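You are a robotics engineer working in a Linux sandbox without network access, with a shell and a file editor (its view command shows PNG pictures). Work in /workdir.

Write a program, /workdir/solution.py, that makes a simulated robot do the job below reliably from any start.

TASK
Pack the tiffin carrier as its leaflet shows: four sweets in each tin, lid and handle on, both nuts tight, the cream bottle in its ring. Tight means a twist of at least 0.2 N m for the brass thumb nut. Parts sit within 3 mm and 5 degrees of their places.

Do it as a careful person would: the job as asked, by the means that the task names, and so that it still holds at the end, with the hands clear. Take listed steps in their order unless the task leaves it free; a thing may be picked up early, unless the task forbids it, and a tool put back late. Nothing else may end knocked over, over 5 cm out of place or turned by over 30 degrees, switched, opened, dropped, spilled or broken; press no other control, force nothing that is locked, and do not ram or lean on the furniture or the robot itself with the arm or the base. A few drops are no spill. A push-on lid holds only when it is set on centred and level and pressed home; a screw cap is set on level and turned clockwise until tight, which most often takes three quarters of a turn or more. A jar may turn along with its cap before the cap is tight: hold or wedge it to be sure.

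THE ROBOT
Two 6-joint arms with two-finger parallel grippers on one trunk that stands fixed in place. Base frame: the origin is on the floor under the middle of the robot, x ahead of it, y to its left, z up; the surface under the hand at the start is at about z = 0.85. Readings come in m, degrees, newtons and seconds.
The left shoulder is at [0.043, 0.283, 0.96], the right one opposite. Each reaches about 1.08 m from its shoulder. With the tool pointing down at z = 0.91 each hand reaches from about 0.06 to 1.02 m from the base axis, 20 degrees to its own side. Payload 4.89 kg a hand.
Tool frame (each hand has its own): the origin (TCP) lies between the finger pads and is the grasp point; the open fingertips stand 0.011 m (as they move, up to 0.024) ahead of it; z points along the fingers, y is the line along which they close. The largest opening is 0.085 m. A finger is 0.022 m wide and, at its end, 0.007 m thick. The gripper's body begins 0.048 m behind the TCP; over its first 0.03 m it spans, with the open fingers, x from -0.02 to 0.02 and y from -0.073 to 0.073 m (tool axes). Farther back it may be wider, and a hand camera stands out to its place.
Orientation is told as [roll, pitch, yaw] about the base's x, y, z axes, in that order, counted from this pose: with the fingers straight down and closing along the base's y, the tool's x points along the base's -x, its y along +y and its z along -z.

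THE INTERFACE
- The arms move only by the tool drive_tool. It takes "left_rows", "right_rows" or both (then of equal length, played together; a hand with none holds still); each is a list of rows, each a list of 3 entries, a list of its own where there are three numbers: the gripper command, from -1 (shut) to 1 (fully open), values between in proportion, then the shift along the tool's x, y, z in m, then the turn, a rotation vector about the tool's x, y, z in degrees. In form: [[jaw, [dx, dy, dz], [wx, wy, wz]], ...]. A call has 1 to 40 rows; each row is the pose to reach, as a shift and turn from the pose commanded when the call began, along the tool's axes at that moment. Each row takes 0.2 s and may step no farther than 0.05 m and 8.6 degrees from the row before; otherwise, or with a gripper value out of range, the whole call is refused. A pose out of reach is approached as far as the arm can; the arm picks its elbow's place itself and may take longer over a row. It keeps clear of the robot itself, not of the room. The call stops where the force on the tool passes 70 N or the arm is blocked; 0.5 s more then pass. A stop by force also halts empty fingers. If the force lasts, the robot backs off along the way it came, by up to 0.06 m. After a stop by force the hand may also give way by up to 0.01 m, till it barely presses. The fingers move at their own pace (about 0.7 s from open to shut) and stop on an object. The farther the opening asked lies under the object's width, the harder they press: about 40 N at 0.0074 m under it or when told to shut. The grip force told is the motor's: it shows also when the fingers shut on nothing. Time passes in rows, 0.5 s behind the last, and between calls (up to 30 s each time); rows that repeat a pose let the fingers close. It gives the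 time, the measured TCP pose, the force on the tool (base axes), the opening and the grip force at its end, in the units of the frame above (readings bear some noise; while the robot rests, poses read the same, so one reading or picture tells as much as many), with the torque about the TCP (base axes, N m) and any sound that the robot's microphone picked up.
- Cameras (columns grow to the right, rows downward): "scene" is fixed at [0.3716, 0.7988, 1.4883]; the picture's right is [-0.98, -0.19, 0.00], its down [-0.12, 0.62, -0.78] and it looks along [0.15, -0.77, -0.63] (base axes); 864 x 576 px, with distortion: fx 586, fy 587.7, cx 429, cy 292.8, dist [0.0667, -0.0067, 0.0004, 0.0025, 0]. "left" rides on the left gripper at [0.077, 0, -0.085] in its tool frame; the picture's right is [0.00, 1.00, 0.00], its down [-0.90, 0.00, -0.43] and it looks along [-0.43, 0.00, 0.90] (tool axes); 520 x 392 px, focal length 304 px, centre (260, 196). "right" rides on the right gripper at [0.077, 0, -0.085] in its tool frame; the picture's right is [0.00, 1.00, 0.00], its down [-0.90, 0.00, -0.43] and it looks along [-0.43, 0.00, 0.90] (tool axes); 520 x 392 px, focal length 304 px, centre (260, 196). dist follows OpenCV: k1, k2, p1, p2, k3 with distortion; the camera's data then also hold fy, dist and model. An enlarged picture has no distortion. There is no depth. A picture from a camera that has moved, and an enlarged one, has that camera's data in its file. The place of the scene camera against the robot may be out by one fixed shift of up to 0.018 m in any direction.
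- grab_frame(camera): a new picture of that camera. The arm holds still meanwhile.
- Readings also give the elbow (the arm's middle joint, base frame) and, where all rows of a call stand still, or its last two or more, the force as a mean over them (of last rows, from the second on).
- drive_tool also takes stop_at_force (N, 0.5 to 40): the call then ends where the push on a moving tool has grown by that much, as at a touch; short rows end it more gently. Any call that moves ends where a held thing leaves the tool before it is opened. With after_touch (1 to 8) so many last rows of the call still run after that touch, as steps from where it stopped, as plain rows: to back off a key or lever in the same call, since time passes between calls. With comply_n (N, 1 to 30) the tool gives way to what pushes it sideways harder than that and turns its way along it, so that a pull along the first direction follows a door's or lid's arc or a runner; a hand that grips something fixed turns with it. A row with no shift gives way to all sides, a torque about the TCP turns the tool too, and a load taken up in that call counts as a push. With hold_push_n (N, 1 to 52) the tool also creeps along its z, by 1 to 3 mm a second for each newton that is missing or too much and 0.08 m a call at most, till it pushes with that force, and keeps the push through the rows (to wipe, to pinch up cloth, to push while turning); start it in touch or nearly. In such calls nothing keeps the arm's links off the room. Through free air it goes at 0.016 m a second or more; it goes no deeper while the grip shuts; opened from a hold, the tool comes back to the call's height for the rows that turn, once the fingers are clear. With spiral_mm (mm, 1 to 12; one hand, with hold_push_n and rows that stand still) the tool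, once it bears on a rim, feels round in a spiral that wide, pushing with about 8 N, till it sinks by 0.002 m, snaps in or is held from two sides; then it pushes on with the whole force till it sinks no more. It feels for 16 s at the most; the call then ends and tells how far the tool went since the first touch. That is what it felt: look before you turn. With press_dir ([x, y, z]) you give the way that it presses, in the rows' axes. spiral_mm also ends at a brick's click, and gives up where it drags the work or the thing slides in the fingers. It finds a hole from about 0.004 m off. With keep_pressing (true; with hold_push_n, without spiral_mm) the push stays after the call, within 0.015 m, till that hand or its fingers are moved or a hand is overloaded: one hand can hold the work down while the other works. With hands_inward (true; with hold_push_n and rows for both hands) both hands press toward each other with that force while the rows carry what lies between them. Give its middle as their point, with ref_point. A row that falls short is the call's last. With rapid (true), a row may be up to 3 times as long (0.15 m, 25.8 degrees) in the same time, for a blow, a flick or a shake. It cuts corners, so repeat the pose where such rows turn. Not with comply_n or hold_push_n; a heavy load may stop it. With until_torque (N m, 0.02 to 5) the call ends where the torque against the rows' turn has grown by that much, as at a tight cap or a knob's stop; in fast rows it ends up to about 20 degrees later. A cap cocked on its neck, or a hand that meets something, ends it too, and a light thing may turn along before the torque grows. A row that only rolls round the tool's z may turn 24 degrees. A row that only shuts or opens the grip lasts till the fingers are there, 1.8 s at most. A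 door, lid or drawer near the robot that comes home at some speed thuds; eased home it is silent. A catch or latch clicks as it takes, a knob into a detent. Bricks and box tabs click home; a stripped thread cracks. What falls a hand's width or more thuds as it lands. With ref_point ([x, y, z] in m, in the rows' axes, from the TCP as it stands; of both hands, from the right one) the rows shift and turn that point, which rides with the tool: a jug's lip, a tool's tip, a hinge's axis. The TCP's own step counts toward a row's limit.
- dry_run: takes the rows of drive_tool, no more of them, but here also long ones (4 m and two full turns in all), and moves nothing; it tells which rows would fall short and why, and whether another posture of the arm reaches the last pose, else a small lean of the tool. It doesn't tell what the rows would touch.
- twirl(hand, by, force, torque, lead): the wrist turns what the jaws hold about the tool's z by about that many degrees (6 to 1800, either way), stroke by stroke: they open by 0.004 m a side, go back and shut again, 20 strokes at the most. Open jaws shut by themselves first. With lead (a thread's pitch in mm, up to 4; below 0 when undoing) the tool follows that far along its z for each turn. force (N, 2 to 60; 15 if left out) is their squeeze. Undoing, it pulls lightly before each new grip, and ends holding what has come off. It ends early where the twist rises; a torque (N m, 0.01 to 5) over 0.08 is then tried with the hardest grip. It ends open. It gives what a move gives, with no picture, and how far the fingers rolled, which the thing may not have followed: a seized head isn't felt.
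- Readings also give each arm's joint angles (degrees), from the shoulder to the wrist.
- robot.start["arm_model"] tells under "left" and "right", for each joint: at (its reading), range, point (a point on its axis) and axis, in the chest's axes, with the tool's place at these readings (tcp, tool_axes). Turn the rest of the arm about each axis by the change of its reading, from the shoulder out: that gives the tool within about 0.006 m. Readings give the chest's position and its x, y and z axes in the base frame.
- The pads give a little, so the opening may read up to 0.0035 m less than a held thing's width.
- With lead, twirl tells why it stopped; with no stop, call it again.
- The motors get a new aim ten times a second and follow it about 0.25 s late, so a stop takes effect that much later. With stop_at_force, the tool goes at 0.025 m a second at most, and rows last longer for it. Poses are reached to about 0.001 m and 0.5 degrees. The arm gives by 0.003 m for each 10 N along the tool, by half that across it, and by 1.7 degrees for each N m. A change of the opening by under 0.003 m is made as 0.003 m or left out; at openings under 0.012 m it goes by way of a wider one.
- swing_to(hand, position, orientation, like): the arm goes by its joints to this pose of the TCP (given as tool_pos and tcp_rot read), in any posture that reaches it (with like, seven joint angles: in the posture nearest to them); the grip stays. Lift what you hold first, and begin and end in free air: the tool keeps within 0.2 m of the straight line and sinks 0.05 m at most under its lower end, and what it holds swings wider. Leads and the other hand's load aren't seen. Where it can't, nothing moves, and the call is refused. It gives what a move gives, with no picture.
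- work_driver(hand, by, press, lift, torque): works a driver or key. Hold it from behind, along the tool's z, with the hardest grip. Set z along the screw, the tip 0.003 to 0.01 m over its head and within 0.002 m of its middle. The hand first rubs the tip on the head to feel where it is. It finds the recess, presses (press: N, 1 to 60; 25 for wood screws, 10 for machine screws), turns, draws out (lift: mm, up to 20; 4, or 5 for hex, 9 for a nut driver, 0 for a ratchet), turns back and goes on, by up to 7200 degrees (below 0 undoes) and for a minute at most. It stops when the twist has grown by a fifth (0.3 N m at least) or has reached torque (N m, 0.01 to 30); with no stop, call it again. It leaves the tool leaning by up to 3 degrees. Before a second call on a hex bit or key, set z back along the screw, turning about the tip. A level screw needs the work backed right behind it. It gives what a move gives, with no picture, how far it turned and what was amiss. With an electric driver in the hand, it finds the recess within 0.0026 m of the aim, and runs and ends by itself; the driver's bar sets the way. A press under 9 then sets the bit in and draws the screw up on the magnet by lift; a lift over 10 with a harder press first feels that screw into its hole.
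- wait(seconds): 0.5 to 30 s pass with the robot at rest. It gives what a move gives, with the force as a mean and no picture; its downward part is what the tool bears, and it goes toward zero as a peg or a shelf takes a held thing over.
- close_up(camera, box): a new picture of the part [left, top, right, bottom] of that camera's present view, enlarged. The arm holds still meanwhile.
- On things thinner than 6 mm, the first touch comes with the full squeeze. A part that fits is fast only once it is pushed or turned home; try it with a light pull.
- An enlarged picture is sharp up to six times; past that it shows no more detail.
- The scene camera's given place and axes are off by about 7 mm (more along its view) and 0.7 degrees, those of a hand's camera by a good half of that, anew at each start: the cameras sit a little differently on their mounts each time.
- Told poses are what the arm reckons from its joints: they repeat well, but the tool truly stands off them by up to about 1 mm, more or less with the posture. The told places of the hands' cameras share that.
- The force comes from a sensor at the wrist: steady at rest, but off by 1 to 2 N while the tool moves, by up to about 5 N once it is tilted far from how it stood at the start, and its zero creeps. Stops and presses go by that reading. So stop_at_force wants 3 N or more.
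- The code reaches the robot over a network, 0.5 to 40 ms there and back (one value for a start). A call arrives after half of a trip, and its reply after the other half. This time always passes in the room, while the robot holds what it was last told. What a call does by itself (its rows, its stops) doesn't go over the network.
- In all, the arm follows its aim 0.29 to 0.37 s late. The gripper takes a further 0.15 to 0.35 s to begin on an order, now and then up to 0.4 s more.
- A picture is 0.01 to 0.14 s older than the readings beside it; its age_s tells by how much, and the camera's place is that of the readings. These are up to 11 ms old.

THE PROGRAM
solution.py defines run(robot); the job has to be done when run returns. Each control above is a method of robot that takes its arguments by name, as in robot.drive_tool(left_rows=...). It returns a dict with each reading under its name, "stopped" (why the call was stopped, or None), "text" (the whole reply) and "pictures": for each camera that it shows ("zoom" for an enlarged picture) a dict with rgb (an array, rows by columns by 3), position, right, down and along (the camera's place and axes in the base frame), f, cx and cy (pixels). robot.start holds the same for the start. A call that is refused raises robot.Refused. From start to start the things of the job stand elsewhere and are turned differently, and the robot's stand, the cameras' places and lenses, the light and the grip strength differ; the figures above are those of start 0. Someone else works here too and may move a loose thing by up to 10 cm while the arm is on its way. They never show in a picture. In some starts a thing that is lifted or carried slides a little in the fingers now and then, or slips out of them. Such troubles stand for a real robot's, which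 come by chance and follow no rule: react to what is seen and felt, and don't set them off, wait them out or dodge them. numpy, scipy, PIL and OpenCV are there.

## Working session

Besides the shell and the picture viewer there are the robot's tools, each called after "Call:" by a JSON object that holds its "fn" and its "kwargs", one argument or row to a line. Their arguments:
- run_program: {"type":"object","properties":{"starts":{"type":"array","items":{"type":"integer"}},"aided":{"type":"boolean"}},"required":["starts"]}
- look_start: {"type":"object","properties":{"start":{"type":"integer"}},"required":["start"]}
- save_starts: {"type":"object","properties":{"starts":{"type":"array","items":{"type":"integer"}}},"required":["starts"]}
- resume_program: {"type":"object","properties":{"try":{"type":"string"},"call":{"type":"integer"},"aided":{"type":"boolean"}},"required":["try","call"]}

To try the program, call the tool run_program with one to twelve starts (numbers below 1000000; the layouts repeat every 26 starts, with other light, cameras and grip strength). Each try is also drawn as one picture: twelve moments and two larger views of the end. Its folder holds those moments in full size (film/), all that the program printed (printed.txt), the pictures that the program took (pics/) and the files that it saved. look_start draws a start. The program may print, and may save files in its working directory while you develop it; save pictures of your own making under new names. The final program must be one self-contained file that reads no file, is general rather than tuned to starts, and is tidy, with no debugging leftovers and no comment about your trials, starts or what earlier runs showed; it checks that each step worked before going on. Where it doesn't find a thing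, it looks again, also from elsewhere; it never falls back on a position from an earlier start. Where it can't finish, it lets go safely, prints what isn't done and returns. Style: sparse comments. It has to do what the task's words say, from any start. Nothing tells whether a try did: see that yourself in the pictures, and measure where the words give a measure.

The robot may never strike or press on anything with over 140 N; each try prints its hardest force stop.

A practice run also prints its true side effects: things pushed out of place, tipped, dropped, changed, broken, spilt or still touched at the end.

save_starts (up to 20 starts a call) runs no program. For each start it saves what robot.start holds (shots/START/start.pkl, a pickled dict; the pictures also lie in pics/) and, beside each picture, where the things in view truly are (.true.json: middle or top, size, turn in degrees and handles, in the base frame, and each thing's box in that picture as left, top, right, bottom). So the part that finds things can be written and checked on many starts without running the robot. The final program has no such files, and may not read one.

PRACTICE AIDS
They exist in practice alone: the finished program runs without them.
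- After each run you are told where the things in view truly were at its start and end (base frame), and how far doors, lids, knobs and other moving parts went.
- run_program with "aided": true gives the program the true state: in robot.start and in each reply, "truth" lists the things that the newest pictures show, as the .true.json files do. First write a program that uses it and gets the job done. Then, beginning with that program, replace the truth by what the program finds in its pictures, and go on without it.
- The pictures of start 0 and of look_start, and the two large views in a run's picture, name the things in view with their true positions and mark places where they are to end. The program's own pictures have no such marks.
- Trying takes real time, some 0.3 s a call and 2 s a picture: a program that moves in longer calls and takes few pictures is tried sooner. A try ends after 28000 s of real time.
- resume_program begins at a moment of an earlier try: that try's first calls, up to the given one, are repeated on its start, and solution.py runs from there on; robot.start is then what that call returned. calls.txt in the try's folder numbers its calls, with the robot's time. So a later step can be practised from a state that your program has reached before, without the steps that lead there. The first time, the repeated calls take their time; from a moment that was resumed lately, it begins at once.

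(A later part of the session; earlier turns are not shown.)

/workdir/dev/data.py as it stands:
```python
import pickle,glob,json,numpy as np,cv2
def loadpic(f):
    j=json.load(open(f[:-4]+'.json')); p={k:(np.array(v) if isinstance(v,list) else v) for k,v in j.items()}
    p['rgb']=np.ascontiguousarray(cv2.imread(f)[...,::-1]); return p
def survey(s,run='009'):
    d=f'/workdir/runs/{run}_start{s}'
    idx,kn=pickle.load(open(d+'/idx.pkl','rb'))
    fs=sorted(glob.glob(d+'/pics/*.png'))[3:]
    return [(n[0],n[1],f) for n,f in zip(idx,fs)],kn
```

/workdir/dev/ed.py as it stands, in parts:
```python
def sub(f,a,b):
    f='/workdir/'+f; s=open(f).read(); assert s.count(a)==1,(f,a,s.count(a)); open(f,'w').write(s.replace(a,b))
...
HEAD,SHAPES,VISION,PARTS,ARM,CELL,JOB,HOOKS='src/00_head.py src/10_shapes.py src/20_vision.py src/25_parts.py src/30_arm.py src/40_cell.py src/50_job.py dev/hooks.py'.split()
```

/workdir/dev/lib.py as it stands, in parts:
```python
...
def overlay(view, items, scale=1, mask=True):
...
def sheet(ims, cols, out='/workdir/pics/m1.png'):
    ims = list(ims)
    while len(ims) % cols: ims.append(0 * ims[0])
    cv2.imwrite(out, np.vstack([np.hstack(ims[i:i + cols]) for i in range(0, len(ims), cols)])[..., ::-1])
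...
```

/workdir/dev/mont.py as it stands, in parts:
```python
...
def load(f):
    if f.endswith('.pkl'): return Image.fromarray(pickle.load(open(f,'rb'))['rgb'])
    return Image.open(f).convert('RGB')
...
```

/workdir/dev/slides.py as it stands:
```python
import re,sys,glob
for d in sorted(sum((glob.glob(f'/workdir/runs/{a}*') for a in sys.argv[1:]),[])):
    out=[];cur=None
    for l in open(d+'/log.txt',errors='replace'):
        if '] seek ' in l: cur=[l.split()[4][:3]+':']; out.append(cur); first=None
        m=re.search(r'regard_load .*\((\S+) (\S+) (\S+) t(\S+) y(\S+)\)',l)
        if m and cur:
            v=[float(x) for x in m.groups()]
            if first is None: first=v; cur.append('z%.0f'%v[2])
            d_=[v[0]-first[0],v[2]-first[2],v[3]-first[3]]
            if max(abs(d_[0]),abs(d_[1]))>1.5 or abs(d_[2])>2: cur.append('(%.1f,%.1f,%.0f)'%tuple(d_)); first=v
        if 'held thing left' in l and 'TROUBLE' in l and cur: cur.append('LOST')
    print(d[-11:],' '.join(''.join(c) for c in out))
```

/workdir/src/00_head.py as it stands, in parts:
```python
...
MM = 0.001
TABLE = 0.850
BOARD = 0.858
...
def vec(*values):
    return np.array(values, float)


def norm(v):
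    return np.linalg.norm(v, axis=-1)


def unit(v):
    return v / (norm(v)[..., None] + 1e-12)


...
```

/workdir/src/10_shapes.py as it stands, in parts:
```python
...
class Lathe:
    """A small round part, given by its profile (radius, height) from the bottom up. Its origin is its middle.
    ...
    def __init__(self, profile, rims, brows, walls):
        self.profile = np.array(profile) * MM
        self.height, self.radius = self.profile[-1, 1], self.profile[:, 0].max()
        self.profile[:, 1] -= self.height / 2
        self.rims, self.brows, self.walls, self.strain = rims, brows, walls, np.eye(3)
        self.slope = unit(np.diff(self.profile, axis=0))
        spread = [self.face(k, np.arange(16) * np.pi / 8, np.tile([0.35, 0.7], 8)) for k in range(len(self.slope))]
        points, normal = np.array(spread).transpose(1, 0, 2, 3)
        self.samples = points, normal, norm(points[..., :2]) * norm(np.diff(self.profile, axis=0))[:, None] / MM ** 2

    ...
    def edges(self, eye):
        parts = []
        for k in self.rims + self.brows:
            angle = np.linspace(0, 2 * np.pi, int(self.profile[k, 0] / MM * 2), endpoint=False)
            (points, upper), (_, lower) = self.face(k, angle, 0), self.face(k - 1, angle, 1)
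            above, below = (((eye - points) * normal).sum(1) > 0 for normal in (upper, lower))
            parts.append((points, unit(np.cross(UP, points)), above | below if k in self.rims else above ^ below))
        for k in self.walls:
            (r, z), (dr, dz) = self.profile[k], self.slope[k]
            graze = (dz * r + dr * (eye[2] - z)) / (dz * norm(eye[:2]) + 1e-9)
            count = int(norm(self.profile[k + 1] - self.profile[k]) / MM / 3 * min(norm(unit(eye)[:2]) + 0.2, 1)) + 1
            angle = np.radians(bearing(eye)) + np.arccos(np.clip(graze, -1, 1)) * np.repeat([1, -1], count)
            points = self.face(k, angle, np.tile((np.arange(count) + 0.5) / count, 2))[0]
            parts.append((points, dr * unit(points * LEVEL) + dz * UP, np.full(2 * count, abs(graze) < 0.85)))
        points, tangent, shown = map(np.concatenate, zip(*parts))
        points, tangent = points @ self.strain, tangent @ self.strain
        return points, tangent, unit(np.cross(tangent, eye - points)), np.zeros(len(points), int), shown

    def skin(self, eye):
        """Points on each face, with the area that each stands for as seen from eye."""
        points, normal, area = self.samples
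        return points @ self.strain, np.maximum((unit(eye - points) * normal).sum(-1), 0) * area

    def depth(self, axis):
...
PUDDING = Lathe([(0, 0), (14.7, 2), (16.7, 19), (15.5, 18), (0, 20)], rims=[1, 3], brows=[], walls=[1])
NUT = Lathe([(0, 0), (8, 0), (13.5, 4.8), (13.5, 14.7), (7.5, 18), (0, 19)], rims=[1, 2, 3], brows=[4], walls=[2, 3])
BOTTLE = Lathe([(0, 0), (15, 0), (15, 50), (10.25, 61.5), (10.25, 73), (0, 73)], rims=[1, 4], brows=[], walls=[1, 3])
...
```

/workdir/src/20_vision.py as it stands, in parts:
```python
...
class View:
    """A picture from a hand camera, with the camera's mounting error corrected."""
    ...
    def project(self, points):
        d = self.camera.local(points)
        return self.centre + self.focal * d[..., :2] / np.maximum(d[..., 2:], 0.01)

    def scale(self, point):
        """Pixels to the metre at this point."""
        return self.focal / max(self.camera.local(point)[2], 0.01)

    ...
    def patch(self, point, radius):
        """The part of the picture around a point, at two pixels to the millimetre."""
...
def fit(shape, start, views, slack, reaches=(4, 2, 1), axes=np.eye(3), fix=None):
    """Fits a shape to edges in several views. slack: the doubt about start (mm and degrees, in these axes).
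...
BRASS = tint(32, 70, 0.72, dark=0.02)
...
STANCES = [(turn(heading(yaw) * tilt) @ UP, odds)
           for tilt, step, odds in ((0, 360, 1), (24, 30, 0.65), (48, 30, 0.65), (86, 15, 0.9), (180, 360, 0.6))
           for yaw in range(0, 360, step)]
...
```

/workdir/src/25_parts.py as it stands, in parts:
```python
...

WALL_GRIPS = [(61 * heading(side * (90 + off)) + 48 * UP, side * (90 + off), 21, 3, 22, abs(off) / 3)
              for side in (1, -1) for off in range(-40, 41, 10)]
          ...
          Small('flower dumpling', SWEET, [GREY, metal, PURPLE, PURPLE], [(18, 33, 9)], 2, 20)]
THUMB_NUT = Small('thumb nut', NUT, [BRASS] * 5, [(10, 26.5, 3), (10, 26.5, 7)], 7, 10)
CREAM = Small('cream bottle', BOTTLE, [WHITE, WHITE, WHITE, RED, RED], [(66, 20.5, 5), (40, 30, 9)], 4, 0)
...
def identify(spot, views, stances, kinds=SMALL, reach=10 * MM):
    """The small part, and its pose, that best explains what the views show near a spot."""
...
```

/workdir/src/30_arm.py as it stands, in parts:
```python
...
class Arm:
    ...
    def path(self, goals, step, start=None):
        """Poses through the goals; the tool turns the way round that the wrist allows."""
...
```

View /workdir/pics/m1.png

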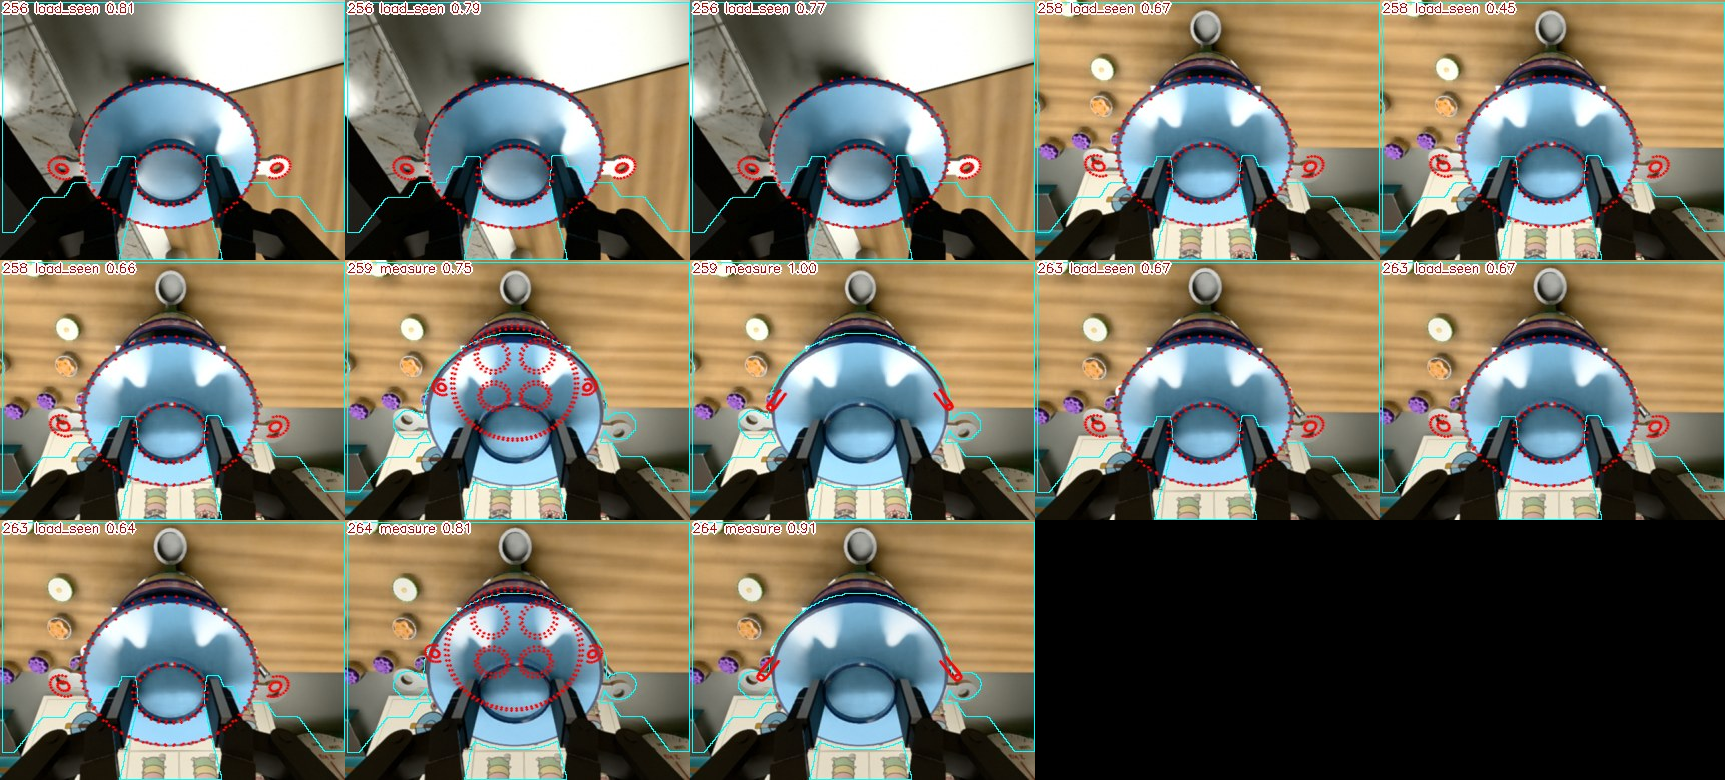

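```bash
cd /workdir; sed -n '/\[233 /,/\[297 /p' runs/024_start33/log.txt | cut -c1-190 | head -50; python3 dev/slides.py 024 023 021
```

```text
[233 228]  fit check_layer (616.4 -20.2 952.4 t0.0 y90.0) moved [ 0.9 -0.9  0.4] 0.1 share 0.91
[233 228]  fit measure (616.4 -20.2 952.4 t0.0 y90.0) moved [ 0. -0. -0.] 0.0 share 0.91
[233 228]  fit measure (615.5 -19.6 858.0 t0.0 y90.1) moved [ 0.  -0.3  0. ] 0.1 share 0.83
[233 228] === STEP lid
[240 239]  fit measure (615.1 -20.6 952.1 t0.2 y90.0) moved [-1.3 -0.3 -0.3] 0.2 share 0.91
[240 239]  fit measure (614.2 -20.0 858.0 t0.0 y90.1) moved [ 0. -0.  0.] 0.0 share 0.85
[248 245]  fit inspect (439.1 361.8 858.8 t0.7 y164.9) moved [-0.2  0.  -0. ] 0.1 share 0.71
[250 245] seek left lid (439.1 361.8 858.8 t0.7 y164.9) hold [439. 362. 891.] yaw -105 lean [-1. -0.  0.] cpu 0.8
[252 250]  fit close_in (439.2 362.1 858.4 t0.6 y165.1) moved [ 0.1  0.4 -0.4] 0.2 share 0.83
[253 253] touch left False left [0.2 0.  0.3] F [ 0.4 -0.1 -0.2] T [0.   0.05 0.01] cpu 0.0
[254 254] grip left asked 40.0 width 49.9 squeeze 20.6 cpu 0.0
[256 256]  fit load_seen (438.5 362.1 918.4 t0.4 y165.0) moved [-0.3 -0.  -0.2] 0.7 share 0.81
[256 256]  fit load_seen (438.5 362.0 918.4 t0.7 y165.0) moved [ 0.2  1.6 -0.3] 5.8 share 0.79
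[256 256]  fit load_seen (438.5 362.2 918.5 t0.1 y165.0) moved [-0.7 -1.7 -0.2] 5.7 share 0.77
[256 256] regard_load lid (-0.2 -0.6 32.7 t179.6 y-89.6) w 49.9 sq 20.2 cpu 0.1
[258 261]  fit load_seen (613.5 -20.3 1051.6 t0.2 y-90.4) moved [-0.5  0.3 -2.6] 0.5 share 0.67
[258 261]  fit load_seen (613.7 -20.3 1051.8 t1.0 y-90.3) moved [-2.1  0.3 -2.6] 4.9 share 0.45
[258 261]  fit load_seen (613.4 -20.3 1051.7 t0.3 y-90.4) moved [ 1.3  0.3 -2.6] 5.8 share 0.66
[258 261] regard_load lid (0.3 -0.3 35.3 t179.5 y-89.1) w 49.6 sq 19.3 cpu 0.1
[259 261]  fit measure (615.6 -20.7 952.1 t0.2 y90.0) moved [ 0.5 -0.2  0. ] 0.0 share 0.75
[259 261]  fit measure (614.7 -20.1 858.0 t0.0 y90.1) moved [ 0.   0.1 -0. ] 0.1 share 1.00
[261 264] touch left True left [0.5 0.2 8.6] F [ 1.1 -0.1  0.5] T [0.11 0.15 0.01] cpu 0.0
[263 265]  fit load_seen (614.2 -20.3 1034.9 t0.3 y-89.9) moved [-0.2 -0.3  0.2] 0.2 share 0.67
[263 265]  fit load_seen (614.3 -20.3 1034.9 t0.6 y-89.8) moved [-2.3 -0.4  0. ] 5.4 share 0.67
[263 265]  fit load_seen (614.2 -20.3 1035.0 t0.3 y-89.9) moved [ 1.8 -0.3  0.1] 6.0 share 0.64
[263 265] regard_load lid (0.5 -0.6 35.1 t179.5 y-89.1) w 49.6 sq 19.6 cpu 0.1
[264 265]  fit measure (615.6 -21.0 952.1 t0.2 y90.0) moved [ 0.1 -0.2  0. ] 0.0 share 0.81
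[264 265]  fit measure (614.5 -20.2 858.0 t0.0 y90.2) moved [-0.2  0.2 -0. ] 0.1 share 0.91
[266 268] touch left True left [-0.2 -0.   8.8] F [ 0.5 -0.2  0.1] T [-0.03  0.09  0.02] cpu 0.0
[268 269]  fit load_seen (614.6 -19.8 1034.8 t0.2 y-89.9) moved [ 0.4  0.4 -0.1] 0.1 share 0.67
[268 269]  fit load_seen (614.7 -19.9 1034.8 t0.5 y-89.9) moved [-1.6  0.3 -0.2] 5.6 share 0.68
[268 269]  fit load_seen (614.6 -19.8 1034.9 t0.1 y-90.0) moved [ 2.4  0.4 -0.2] 5.9 share 0.63
[268 269] regard_load lid (0.0 -0.2 35.2 t179.5 y-89.2) w 49.6 sq 19.4 cpu 0.1
[269 269]  fit measure (615.6 -21.0 952.2 t0.2 y90.0) moved [ 0.  -0.1  0. ] 0.0 share 0.74
[269 269]  fit measure (614.5 -20.2 858.0 t0.0 y90.2) moved [-0.   0.1  0. ] 0.0 share 0.88
[271 272] touch left True left [ 0.  -0.2  8.4] F [ 0.3 -0.3  0.3] T [0.08 0.06 0.02] cpu 0.0
[273 273]  fit load_seen (615.8 -20.4 1034.7 t0.5 y-89.9) moved [-0.2  0.1 -0.2] 0.4 share 0.67
[273 273]  fit load_seen (616.4 -20.5 1034.9 t5.9 y-90.2) moved [-1.7 -0.  -0.1] 0.8 share 0.37
[273 273]  fit load_seen (615.7 -20.4 1034.8 t0.7 y-90.0) moved [ 1.8  0.1 -0.3] 5.5 share 0.64
[273 273] regard_load lid (0.2 -0.2 35.5 t179.5 y-89.2) w 49.6 sq 19.8 cpu 0.1
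[274 273]  fit measure (615.7 -20.8 952.2 t0.2 y90.0) moved [0.  0.3 0. ] 0.0 share 0.94
[274 273]  fit measure (614.5 -19.9 858.0 t0.0 y90.1) moved [-0.   0.1 -0. ] 0.0 share 0.86
[276 276] touch left True left [0.4 0.1 8.3] F [0.4 0.1 0.8] T [-0.09  0.08 -0.01] cpu 0.0
[278 277]  fit load_seen (614.5 -18.1 1035.4 t0.3 y-90.4) moved [-0.1 -0.1  0.4] 0.0 share 0.64
[278 277]  fit load_seen (614.6 -18.1 1035.3 t0.1 y-90.4) moved [-2.2 -0.1  0.3] 5.7 share 0.65
[278 277]  fit load_seen (614.4 -18.1 1035.4 t0.6 y-90.3) moved [ 1.9 -0.   0.3] 5.8 share 0.62
[278 277] regard_load lid (0.3 -0.2 35.1 t179.4 y-89.1) w 49.6 sq 20.1 cpu 0.1
[279 277]  fit measure (615.7 -20.8 952.2 t0.2 y89.9) moved [ 0.  -0.1  0. ] 0.0 share 0.86
[279 277]  fit measure (614.7 -19.9 858.0 t0.0 y90.2) moved [ 0.1  0.1 -0. ] 0.1 share 0.81
[281 280] touch left True left [-0.4 -0.6  9.2] F [ 0.1 -0.4 -1.6] T [0.05 0.02 0.01] cpu 0.0
021_start26 coc:z22 coc:z23 coc:z25 coc:z22 coc:z22 coc:z22 yel:z52(-0.6,4.3,-0)
023_start28 gre:z52 yel:z51 pin:z52 lid:z32 han:z66 thu:z20
023_start29 gre:z51 yel: yel:z52 pin:z51 lid:z32 han:z64 thu:z21
023_start33 gre:z52 yel: yel:z55 pin:z52 lid:z32
023_start48 gre:z52 yel:z52 pin: pin:
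024_start26 gre:z51 yel:z51 pin:z51(0.4,2.6,-0) lid:z32 han:z64(1.9,3.2,-4)(2.4,2.9,-4)(-1.4,0.9,2) thu:z21 thu:LOST thu:z19 thu:z16
024_start33 gre:z52(0.2,4.9,-0) yel:z51 pin:z51 lid:z33(0.5,2.6,-0) lid:z32 han:LOST han:z64 thu:z20LOST thu:z21 thu:z20LOST
024_start41 gre:z51 yel:z51 pin:z51 lid:z32 han:z63(1.0,0.9,-2) thu:z21
024_start48 gre:z51 yel:z51 pin:z50 lid:z32(-0.1,1.7,0) lid:z32 han:z65 thu:z20LOST thu:z20(0.0,2.4,0) thu:z20(0.0,3.1,0)
```

```bash
cd /workdir; ls runs/024_start33/pics | grep -E '^(25[5-9]|26[0-4])'; python3 - <<'E'
import cv2,glob,numpy as np
fs=[glob.glob(f'/workdir/runs/024_start33/ov_{c}*')[0] for c in ('0256','0258')]
ims=[cv2.resize(cv2.imread(f),None,fx=2.4,fy=2.4,interpolation=cv2.INTER_CUBIC) for f in fs]
raw=[cv2.imread(sorted(glob.glob(f'/workdir/runs/024_start33/pics/{c}*.png'))[0]) for c in ('256','258')]
raw=[cv2.resize(r,ims[0].shape[1::-1],interpolation=cv2.INTER_CUBIC) for r in raw]
cv2.imwrite('pics/m1.png',np.vstack([np.hstack(ims),np.hstack(raw)]))
E
```

```text
255_zoom.json
255_zoom.png
257_zoom.json
257_zoom.png
259_zoom.json
259_zoom.png
262_zoom.json
262_zoom.pngTraceback (most recent call last):
  File "<stdin>", line 4, in <module>
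IndexError: list index out of range
```

View /workdir/pics/m1.png

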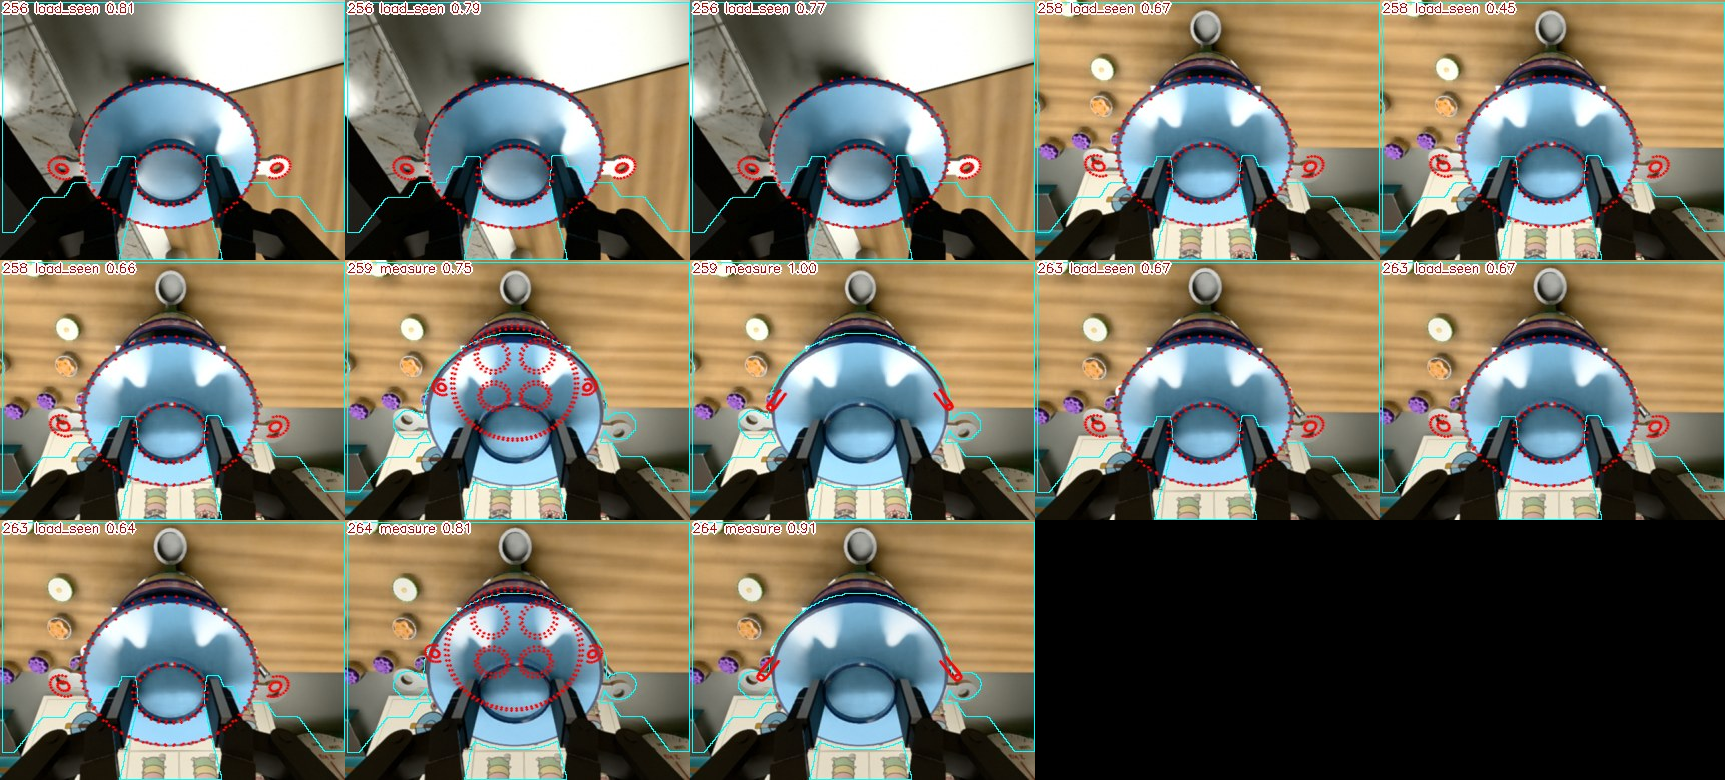

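```bash
cd /workdir; python3 - <<'E'
import cv2,glob,numpy as np
fs=[sorted(glob.glob(f'/workdir/runs/024_start33/ov_{c}*'))[0] for c in ('0256','0258')]
ims=[cv2.resize(cv2.imread(f),None,fx=2.4,fy=2.4,interpolation=cv2.INTER_CUBIC) for f in fs]
raw=[cv2.imread(sorted(glob.glob(f'/workdir/runs/024_start33/pics/{c}*.png'))[0]) for c in ('255','257')]
print(raw[0].shape)
raw=[cv2.resize(r,ims[0].shape[1::-1],interpolation=cv2.INTER_CUBIC) for r in raw]
cv2.imwrite('pics/m1.png',np.vstack([np.hstack(ims),np.hstack(raw)]))
E
```

```text
(392, 520, 3)
```

View /workdir/pics/m1.png

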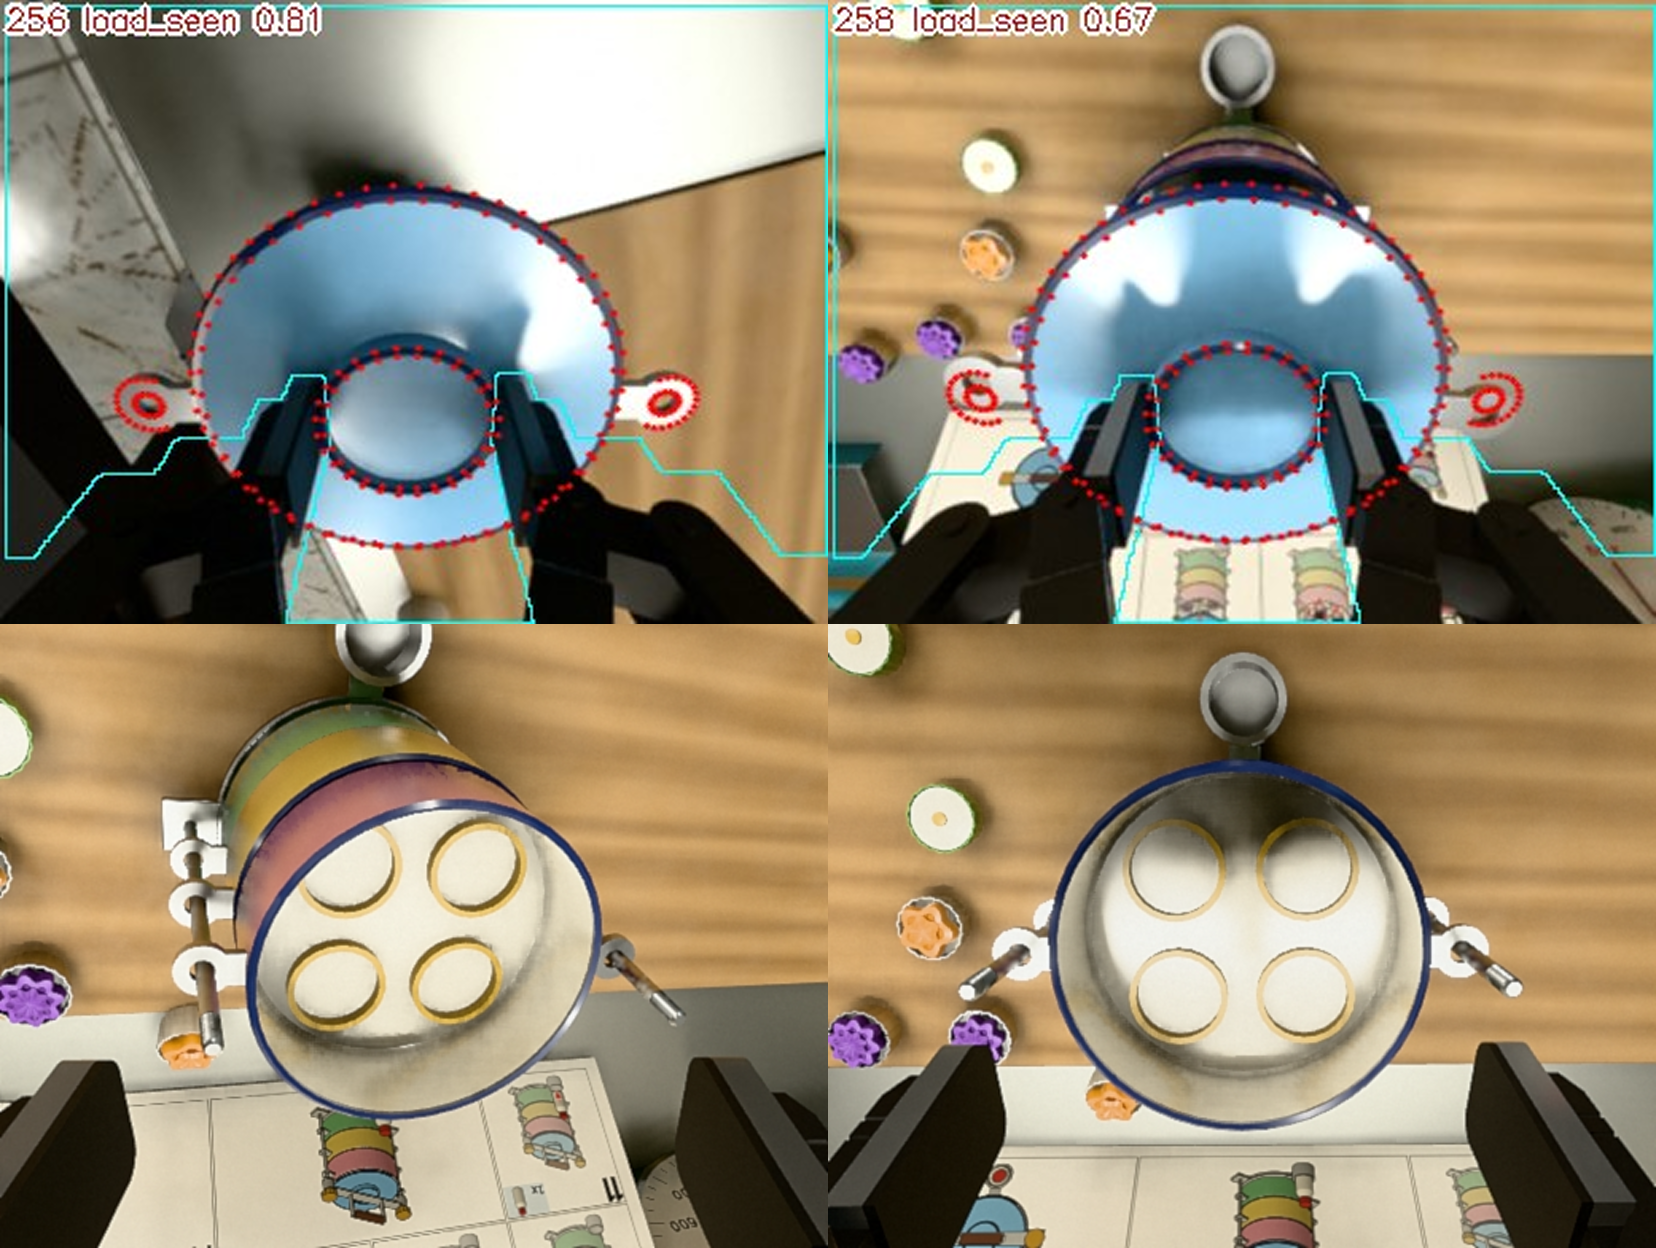

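```bash
cd /workdir; grep -n "identify inspect thumb" runs/024_start*/log.txt | cut -c1-150; sed -n '1,12p' runs/024_start48/calls.txt | cut -c1-200; cat dev/lib.py
```

```text
runs/024_start26/log.txt:198:[360 375]  identify inspect thumb nut (533.6 180.3 867.8 t0.1 y-0.0) score 0.62 
runs/024_start26/log.txt:225:[400 544]  identify inspect thumb nut (424.5 -78.9 864.0 t85.5 y2.8) score 0.39 
runs/024_start26/log.txt:253:[513 617]  identify inspect thumb nut (414.3 -93.0 863.9 t86.5 y-60.5) score 0.45 
runs/024_start26/log.txt:269:[541 657]  identify inspect thumb nut (539.8 58.9 871.7 t84.6 y-0.4) score 0.46 
runs/024_start33/log.txt:290:[596 516]  identify inspect thumb nut (431.5 16.0 867.6 t0.1 y-0.0) score 0.60 
runs/024_start33/log.txt:327:[718 585]  identify inspect thumb nut (395.5 101.0 867.4 t0.1 y-0.0) score 0.53 
runs/024_start33/log.txt:352:[768 747]  identify inspect thumb nut (407.4 33.5 867.5 t0.0 y-0.0) score 0.35 
runs/024_start41/log.txt:160:[378 331]  identify inspect thumb nut (350.9 -37.2 868.0 t0.0 y-0.0) score 0.63 
runs/024_start41/log.txt:185:[421 484]  identify inspect thumb nut (279.6 -26.3 859.9 t0.1 y-0.0) score 0.59 
runs/024_start41/log.txt:217:[576 591]  identify inspect thumb nut (279.7 -26.3 859.9 t0.1 y0.0) score 0.61 
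runs/024_start41/log.txt:249:[716 686]  identify inspect thumb nut (279.7 -26.3 860.1 t0.1 y-0.0) score 0.59 
runs/024_start41/log.txt:279:[851 772]  identify inspect thumb nut (279.7 -26.2 860.0 t0.1 y0.0) score 0.60 
runs/024_start48/log.txt:242:[465 454]  identify inspect thumb nut (455.5 185.7 867.3 t0.0 y0.0) score 0.60 
runs/024_start48/log.txt:278:[580 526]  identify inspect thumb nut (577.4 168.1 867.3 t0.0 y-0.0) score 0.43 
runs/024_start48/log.txt:353:[739 640]  identify inspect thumb nut (488.3 -48.8 867.6 t0.0 y-0.0) score 0.41 
1 1.5 s drive_tool
2 1.6 s grab_frame
3 3.1 s drive_tool
4 3.1 s grab_frame
5 8.2 s drive_tool
6 10.1 s drive_tool
7 10.1 s close_up
8 13.3 s drive_tool
9 13.3 s close_up
10 15.2 s drive_tool
11 15.3 s close_up
12 18.0 s drive_tool
import glob, os, sys, json, pickle, time
_src = ''.join(open(f).read() for f in sorted(glob.glob('/workdir/src/*.py')))
open('/tmp/sol_mod.py', 'w').write(_src)
sys.path.insert(0, '/tmp')
from sol_mod import *
import sol_mod as S
from data import loadpic, survey
np.set_printoptions(precision=2, suppress=True, linewidth=200)
def overlay(view, items, scale=1, mask=True):
    im = cv2.resize(view.rgb, None, fx=scale, fy=scale, interpolation=cv2.INTER_CUBIC if scale > 1 else cv2.INTER_AREA)
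    if mask:
        c = cv2.resize(view.clear, im.shape[1::-1], interpolation=cv2.INTER_NEAREST)
        im[cv2.morphologyEx(c, cv2.MORPH_GRADIENT, np.ones((2, 2))) > 0] = (0, 255, 255)
    for shape, pose in items:
        P, T, N, cue, shown = shape.edges(pose.local(view.camera.p))
        for u in view.project(pose(P[shown])):
            if abs(u).max() < 3000: cv2.circle(im, tuple(np.round(((u + .5) * scale - .5) * 16).astype(int)), 16, (255, 0, 0), -1, cv2.LINE_AA, 4)
    return im
def label(im, text):
    cv2.putText(im, text, (2, 12), 0, 0.42, (255, 255, 255), 3); cv2.putText(im, text, (2, 12), 0, 0.42, (200, 0, 0), 1); return im
def sheet(ims, cols, out='/workdir/pics/m1.png'):
    ims = list(ims)
    while len(ims) % cols: ims.append(0 * ims[0])
    cv2.imwrite(out, np.vstack([np.hstack(ims[i:i + cols]) for i in range(0, len(ims), cols)])[..., ::-1])
STARTS = [26, 27, 28, 29, 30, 35, 36, 37, 42, 45, 46]
def dataset(s, tags=('sv', 'tile')):
    d = glob.glob(f'/workdir/runs/01[23]_start{s}')[0]
    log, known, fix = pickle.load(open(d + '/idx.pkl', 'rb'))
    fs = sorted(glob.glob(d + '/pics/*.png'))[3:]
    out = {t: [] for t in tags}
    for (tag, side), f in zip(log, fs):
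        t = tag.rstrip('0123')
        if t in out:
            v = View(loadpic(f), fix[side], .085); v.side = side; out[t].append(v)
    return out, known
```

```bash
cd /workdir; ls runs/024_start48/pics | head -12; ls runs/024_start48/pics | tail -3; grep -c "grab_frame\|close_up" runs/024_start48/calls.txt; cat dev/data.py; grep calibrate runs/024_start48/log.txt | grep True; cat runs/024_start48/pics/005_zoom.json
```

```text
000_left.json
000_left.png
000_right.json
000_right.png
000_scene.json
000_scene.png
002_left.json
002_left.png
004_right.json
004_right.png
008_zoom.json
008_zoom.png
830_zoom.png
831_zoom.json
831_zoom.png
486
import pickle,glob,json,numpy as np,cv2
def loadpic(f):
    j=json.load(open(f[:-4]+'.json')); p={k:(np.array(v) if isinstance(v,list) else v) for k,v in j.items()}
    p['rgb']=np.ascontiguousarray(cv2.imread(f)[...,::-1]); return p
def survey(s,run='009'):
    d=f'/workdir/runs/{run}_start{s}'
    idx,kn=pickle.load(open(d+'/idx.pkl','rb'))
    fs=sorted(glob.glob(d+'/pics/*.png'))[3:]
    return [(n[0],n[1],f) for n,f in zip(idx,fs)],kn
[20 24] calibrate True [-2.3  2.2 -0.3] [0.11 0.13 0.42] cpu 0.4
[41 44] calibrate True [-1.1  0.1  3. ] [-0.24  0.08  0.24] cpu 0.4cat: runs/024_start48/pics/005_zoom.json: No such file or directory
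```

```bash
cd /workdir; cat > dev/runpics.py <<'E'
from lib import *
import re
def runinfo(run):
    d = f'/workdir/runs/{run}'
    calls = [int(l.split()[0]) for l in open(d + '/calls.txt') if 'grab_frame' in l or 'close_up' in l]
    fs = sorted(glob.glob(d + '/pics/*.png'), key=lambda f: int(os.path.basename(f).split('_')[0]))[3:]
    fix = []
    for l in open(d + '/log.txt', errors='replace'):
        m = re.search(r'calibrate True \[(.*?)\] \[(.*?)\]', l)
        if m: fix.append(np.r_[np.array(m[1].split(), float) * MM, np.radians(np.array(m[2].split(), float))])
    return dict(zip(calls, fs)), fix
def views_before(run, call, side, n=3, opening=.085):
    pics, fix = runinfo(run)
    cs = [c for c in pics if c <= call][-n:]
    return [View(loadpic(pics[c]), fix[side == 'r'], opening) for c in cs]
E
cd dev; export OMP_NUM_THREADS=1; python3 - <<'E'
from runpics import *
print(len(runinfo('024_start48')[0]), len(glob.glob('/workdir/runs/024_start48/pics/*.png')))
C=[('024_start48',465,'l',(455.5,185.7,867.3)),('024_start48',580,'l',(577.4,168.1,867.3)),('024_start26',400,'r',(424.5,-78.9,864)),('024_start26',541,'r',(539.8,58.9,871.7)),('024_start33',768,'r',(407.4,33.5,867.5)),('024_start33',596,'l',(431.5,16,867.6))]
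ims=[]
for run,c,s,p in C:
    for v in views_before(run,c,s):
        u=v.project(vec(*p)*MM); k=v.scale(vec(*p)*MM)*0.021
        z=280/(2*k); M=np.c_[z*np.eye(2),140-z*u]
        ims.append(cv2.warpAffine(v.rgb,M,(280,280),flags=cv2.INTER_CUBIC))
sheet(ims,6)
E
```

```text
486 489
```

View /workdir/pics/m1.png

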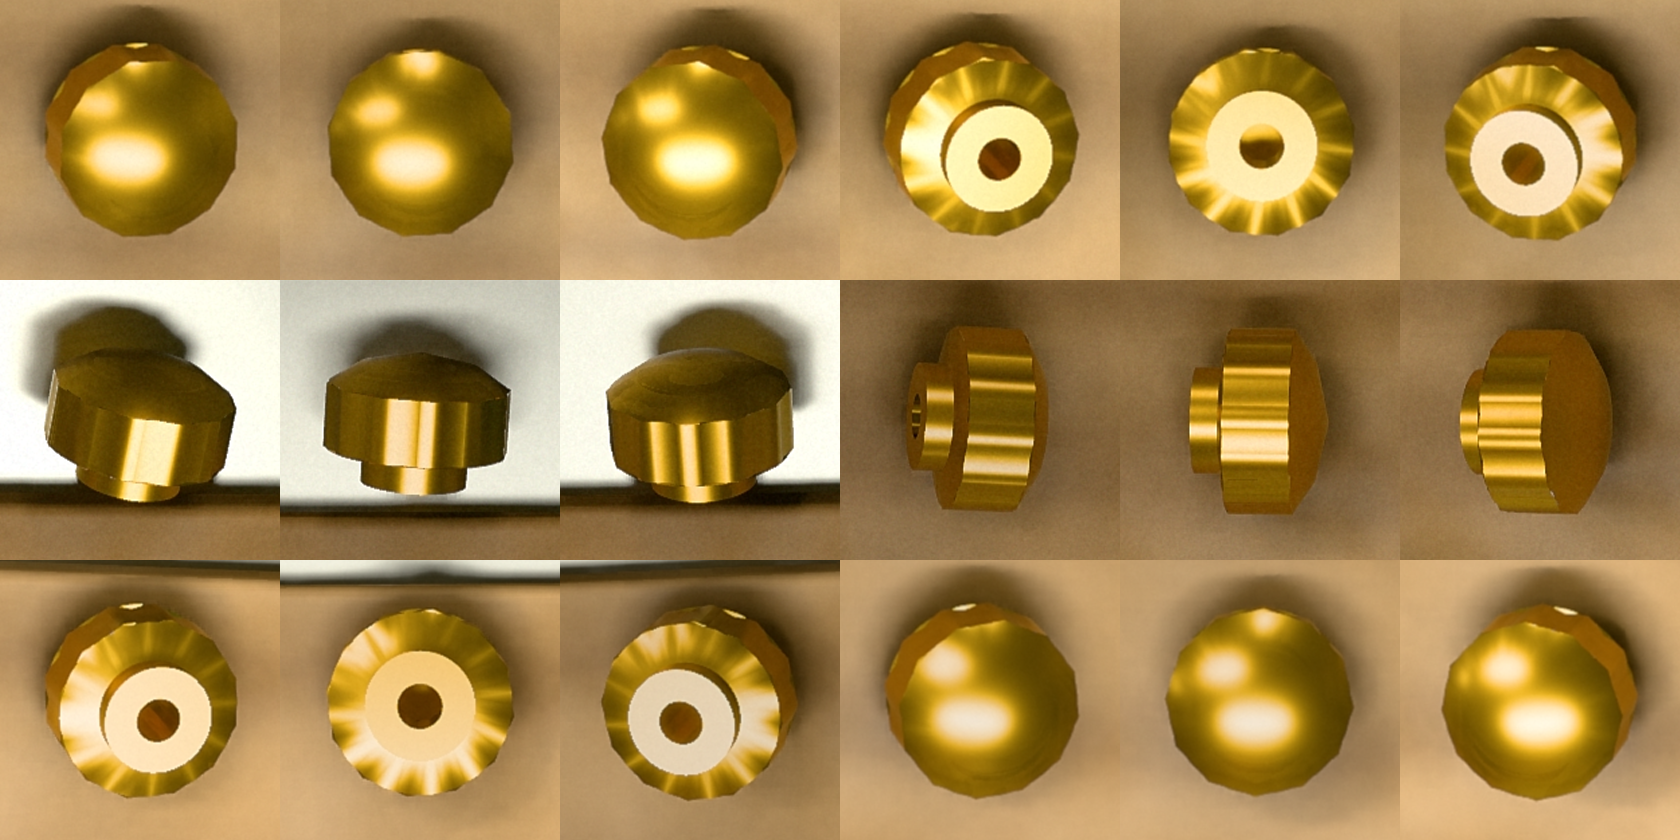

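```bash
cd /workdir; ls shots | tr '\n' ' '; ls shots/4 shots/4/pics; ls dev; python3 - <<'E'
import json,glob
for s in (4,):
    th={}
    for f in glob.glob(f'/workdir/shots/{s}/pics/*.true.json'):
        j=json.load(open(f)); j=j if isinstance(j,list) else j['things']
        print(f,len(j))
        for t in j: th[(t['name'],tuple(t['centre']))]=t
    print(len(th)); 
    for t in th.values(): 
        if 'nut' in t['name'] or 'handle' in t['name']: print(t)
E
```

```text
0 1 10 11 12 13 14 15 16 17 18 19 2 20 21 22 23 24 25 3 4 5 6 7 8 9 shots/4:
pics
start.pkl

shots/4/pics:
000_left.json
000_left.png
000_left.true.json
000_right.json
000_right.png
000_right.true.json
000_scene.json
000_scene.png
000_scene.true.json
base0.py
build.py
cands.pkl
data.py
ed.py
exp_close.py
exp_g2.py
exp_g3.py
exp_grip.py
exp_nut.py
exp_skip.py
exp_survey.py
fit0.py
fix.pkl
geo2.py
geo3.py
geo_tin.py
hooks.py
large.pkl
lg.py
lib.py
mont.py
ov.py
ov2.py
runpics.py
slides.py
t1.py
t10.py
t11.py
t12.py
t13.py
t14.py
t2.py
t3.py
t4.py
t5.py
t6.py
t7.py
t8.py
t9.py
/workdir/shots/4/pics/000_scene.true.json 16
/workdir/shots/4/pics/000_right.true.json 16
/workdir/shots/4/pics/000_left.true.json 16
16
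{'name': 'coconut pudding', 'centre': [0.567, -0.413, 0.868], 'size': [0.033, 0.033, 0.02], 'yaw': 90.0, 'tilt': 0, 'foot_top_z': [0.858, 0.878]}
{'name': 'coconut pudding', 'centre': [0.58, -0.347, 0.868], 'size': [0.033, 0.033, 0.02], 'yaw': 2.0, 'tilt': 0, 'foot_top_z': [0.858, 0.878]}
{'name': 'coconut pudding', 'centre': [0.504, -0.191, 0.868], 'size': [0.033, 0.033, 0.02], 'yaw': -80.0, 'tilt': 0, 'foot_top_z': [0.858, 0.878], 'box': [51, 127, 81, 153]}
{'name': 'coconut pudding', 'centre': [0.393, -0.124, 0.868], 'size': [0.033, 0.033, 0.02], 'yaw': 12.0, 'tilt': 0, 'foot_top_z': [0.858, 0.878], 'box': [79, 34, 112, 65]}
```

```bash
cd /workdir/dev; cat ed.py; python3 - <<'E'
from ed import *
sub(SHAPES,"""        points, tangent, shown = map(np.concatenate, zip(*parts))
""","""        points, tangent, shown = map(np.concatenate, zip(*parts))
        shown &= ~self.hides(points, eye)
""")
sub(SHAPES,"""    def skin(self, eye):
        \"\"\"Points on each face, with the area that each stands for as seen from eye.\"\"\"
        points, normal, area = self.samples
        return points @ self.strain, np.maximum((unit(eye - points) * normal).sum(-1), 0) * area
""","""    def hides(self, points, eye):
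        ray = points + unit(eye - points) * vec(2, 5, 9, 14).reshape((-1,) + (1,) * points.ndim) * MM
        return (norm(ray[..., :2]) < np.interp(ray[..., 2], *self.core, 0, 0) - MM).any(0)

    def skin(self, eye):
        \"\"\"Points on each face, with the area that each stands for as seen from eye.\"\"\"
        points, normal, area = self.samples
        return points @ self.strain, np.maximum((unit(eye - points) * normal).sum(-1), 0) * area * ~self.hides(points, eye)
""")
sub(SHAPES,"""        self.slope = unit(np.diff(self.profile, axis=0))
""","""        self.slope = unit(np.diff(self.profile, axis=0))
        self.core = np.maximum.accumulate(self.profile[:, 1]) * 0.95, self.profile[:, 0]
""")
sub(SHAPES,"NUT = Lathe([(0, 0), (8, 0), (13.5, 4.8), (13.5, 14.7), (7.5, 18), (0, 19)], rims=[1, 2, 3], brows=[4], walls=[2, 3])",
"NUT = Lathe([(0, 0), (3.1, 0), (7.9, 0), (7.9, 4.6), (13.6, 4.6), (13.6, 15), (7.5, 18.5), (0, 20)],\n            rims=[1, 2, 4, 5], brows=[6], walls=[2, 4, 5])")
sub(PARTS,"[BRASS] * 5","[BRASS, gleam] + [BRASS] * 5")
sub(PARTS,"""WALL_GRIPS =""","""def gleam(hsv):
    return BRASS(hsv) | (hsv[..., 2] > 0.8)


WALL_GRIPS =""")
E
export OMP_NUM_THREADS=1; cat > t20.py <<'E'
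from runpics import *
C=[('024_start48',465,'l',(455.5,185.7,867.3)),('024_start48',580,'l',(577.4,168.1,867.3)),('024_start26',400,'r',(424.5,-78.9,864)),('024_start26',541,'r',(539.8,58.9,871.7)),('024_start33',768,'r',(407.4,33.5,867.5)),('024_start33',596,'l',(431.5,16,867.6)),('024_start26',513,'r',(414.3,-93,863.9)),('024_start41',421,'r',(279.6,-26.3,859.9))]
ims=[]
for run,c,s,p in C:
    vs=views_before(run,c,s); p=vec(*p)*MM
    ground=BOARD if p[2]>.866 else TABLE
    t=time.time(); th=identify(p,vs,[(a,ground,o) for a,o in STANCES],reach=12*MM)
    fr,sh=fit(NUT,th.pose,vs,(2,2,2,3,3,3),(1.5,1,.6))
    print(run,c,th.kind.name,th.pose.p*1e3,'%.1f %.2f'%(th.pose.tilt,th.score),'free',fr.p*1e3,'%.1f %.2f'%(fr.tilt,sh),'%.1fs'%(time.time()-t))
    for v in vs: ims.append(cv2.resize(overlay(v.patch(p,.021),[(th.kind.shape,th.pose)],3,False),(280,280)))
sheet(ims,6)
E
python3 t20.py
```

```text
def sub(f,a,b):
    f='/workdir/'+f; s=open(f).read(); assert s.count(a)==1,(f,a,s.count(a)); open(f,'w').write(s.replace(a,b))
def between(f,a,b,new):
    f='/workdir/'+f; s=open(f).read(); i=s.index(a); j=s.index(b,i) if b else len(s); open(f,'w').write(s[:i]+new+s[j:])
HEAD,SHAPES,VISION,PARTS,ARM,CELL,JOB,HOOKS='src/00_head.py src/10_shapes.py src/20_vision.py src/25_parts.py src/30_arm.py src/40_cell.py src/50_job.py dev/hooks.py'.split()
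024_start48 465 thumb nut [455.48 185.72 867.63] 0.1 0.61 free [455.57 185.74 867.53] 1.1 0.91 0.7s
024_start48 580 thumb nut [577.35 168.14 867.63] 0.0 0.45 free [577.46 168.16 867.26] 1.1 0.78 0.6s
024_start26 400 thumb nut [424.3  -78.96 863.65] 85.7 0.34 free [424.23 -79.09 863.67] 85.0 0.66 0.9s
024_start26 541 thumb nut [539.83  59.24 871.73] 85.3 0.47 free [539.89  59.19 871.48] 84.4 0.73 0.6s
024_start33 768 thumb nut [407.47  33.5  867.83] 0.0 0.38 free [407.5   33.52 867.81] 0.6 0.88 0.7s
024_start33 596 thumb nut [431.41  16.02 867.93] 0.1 0.61 free [431.46  16.05 868.07] 1.4 0.88 0.6s
024_start26 513 thumb nut [414.01 -93.13 863.66] 86.3 0.42 free [413.87 -93.16 863.42] 85.0 0.71 0.6s
024_start41 421 thumb nut [279.58 -26.19 860.21] 0.1 0.59 free [279.56 -26.29 861.17] 2.9 0.69 0.7s
```

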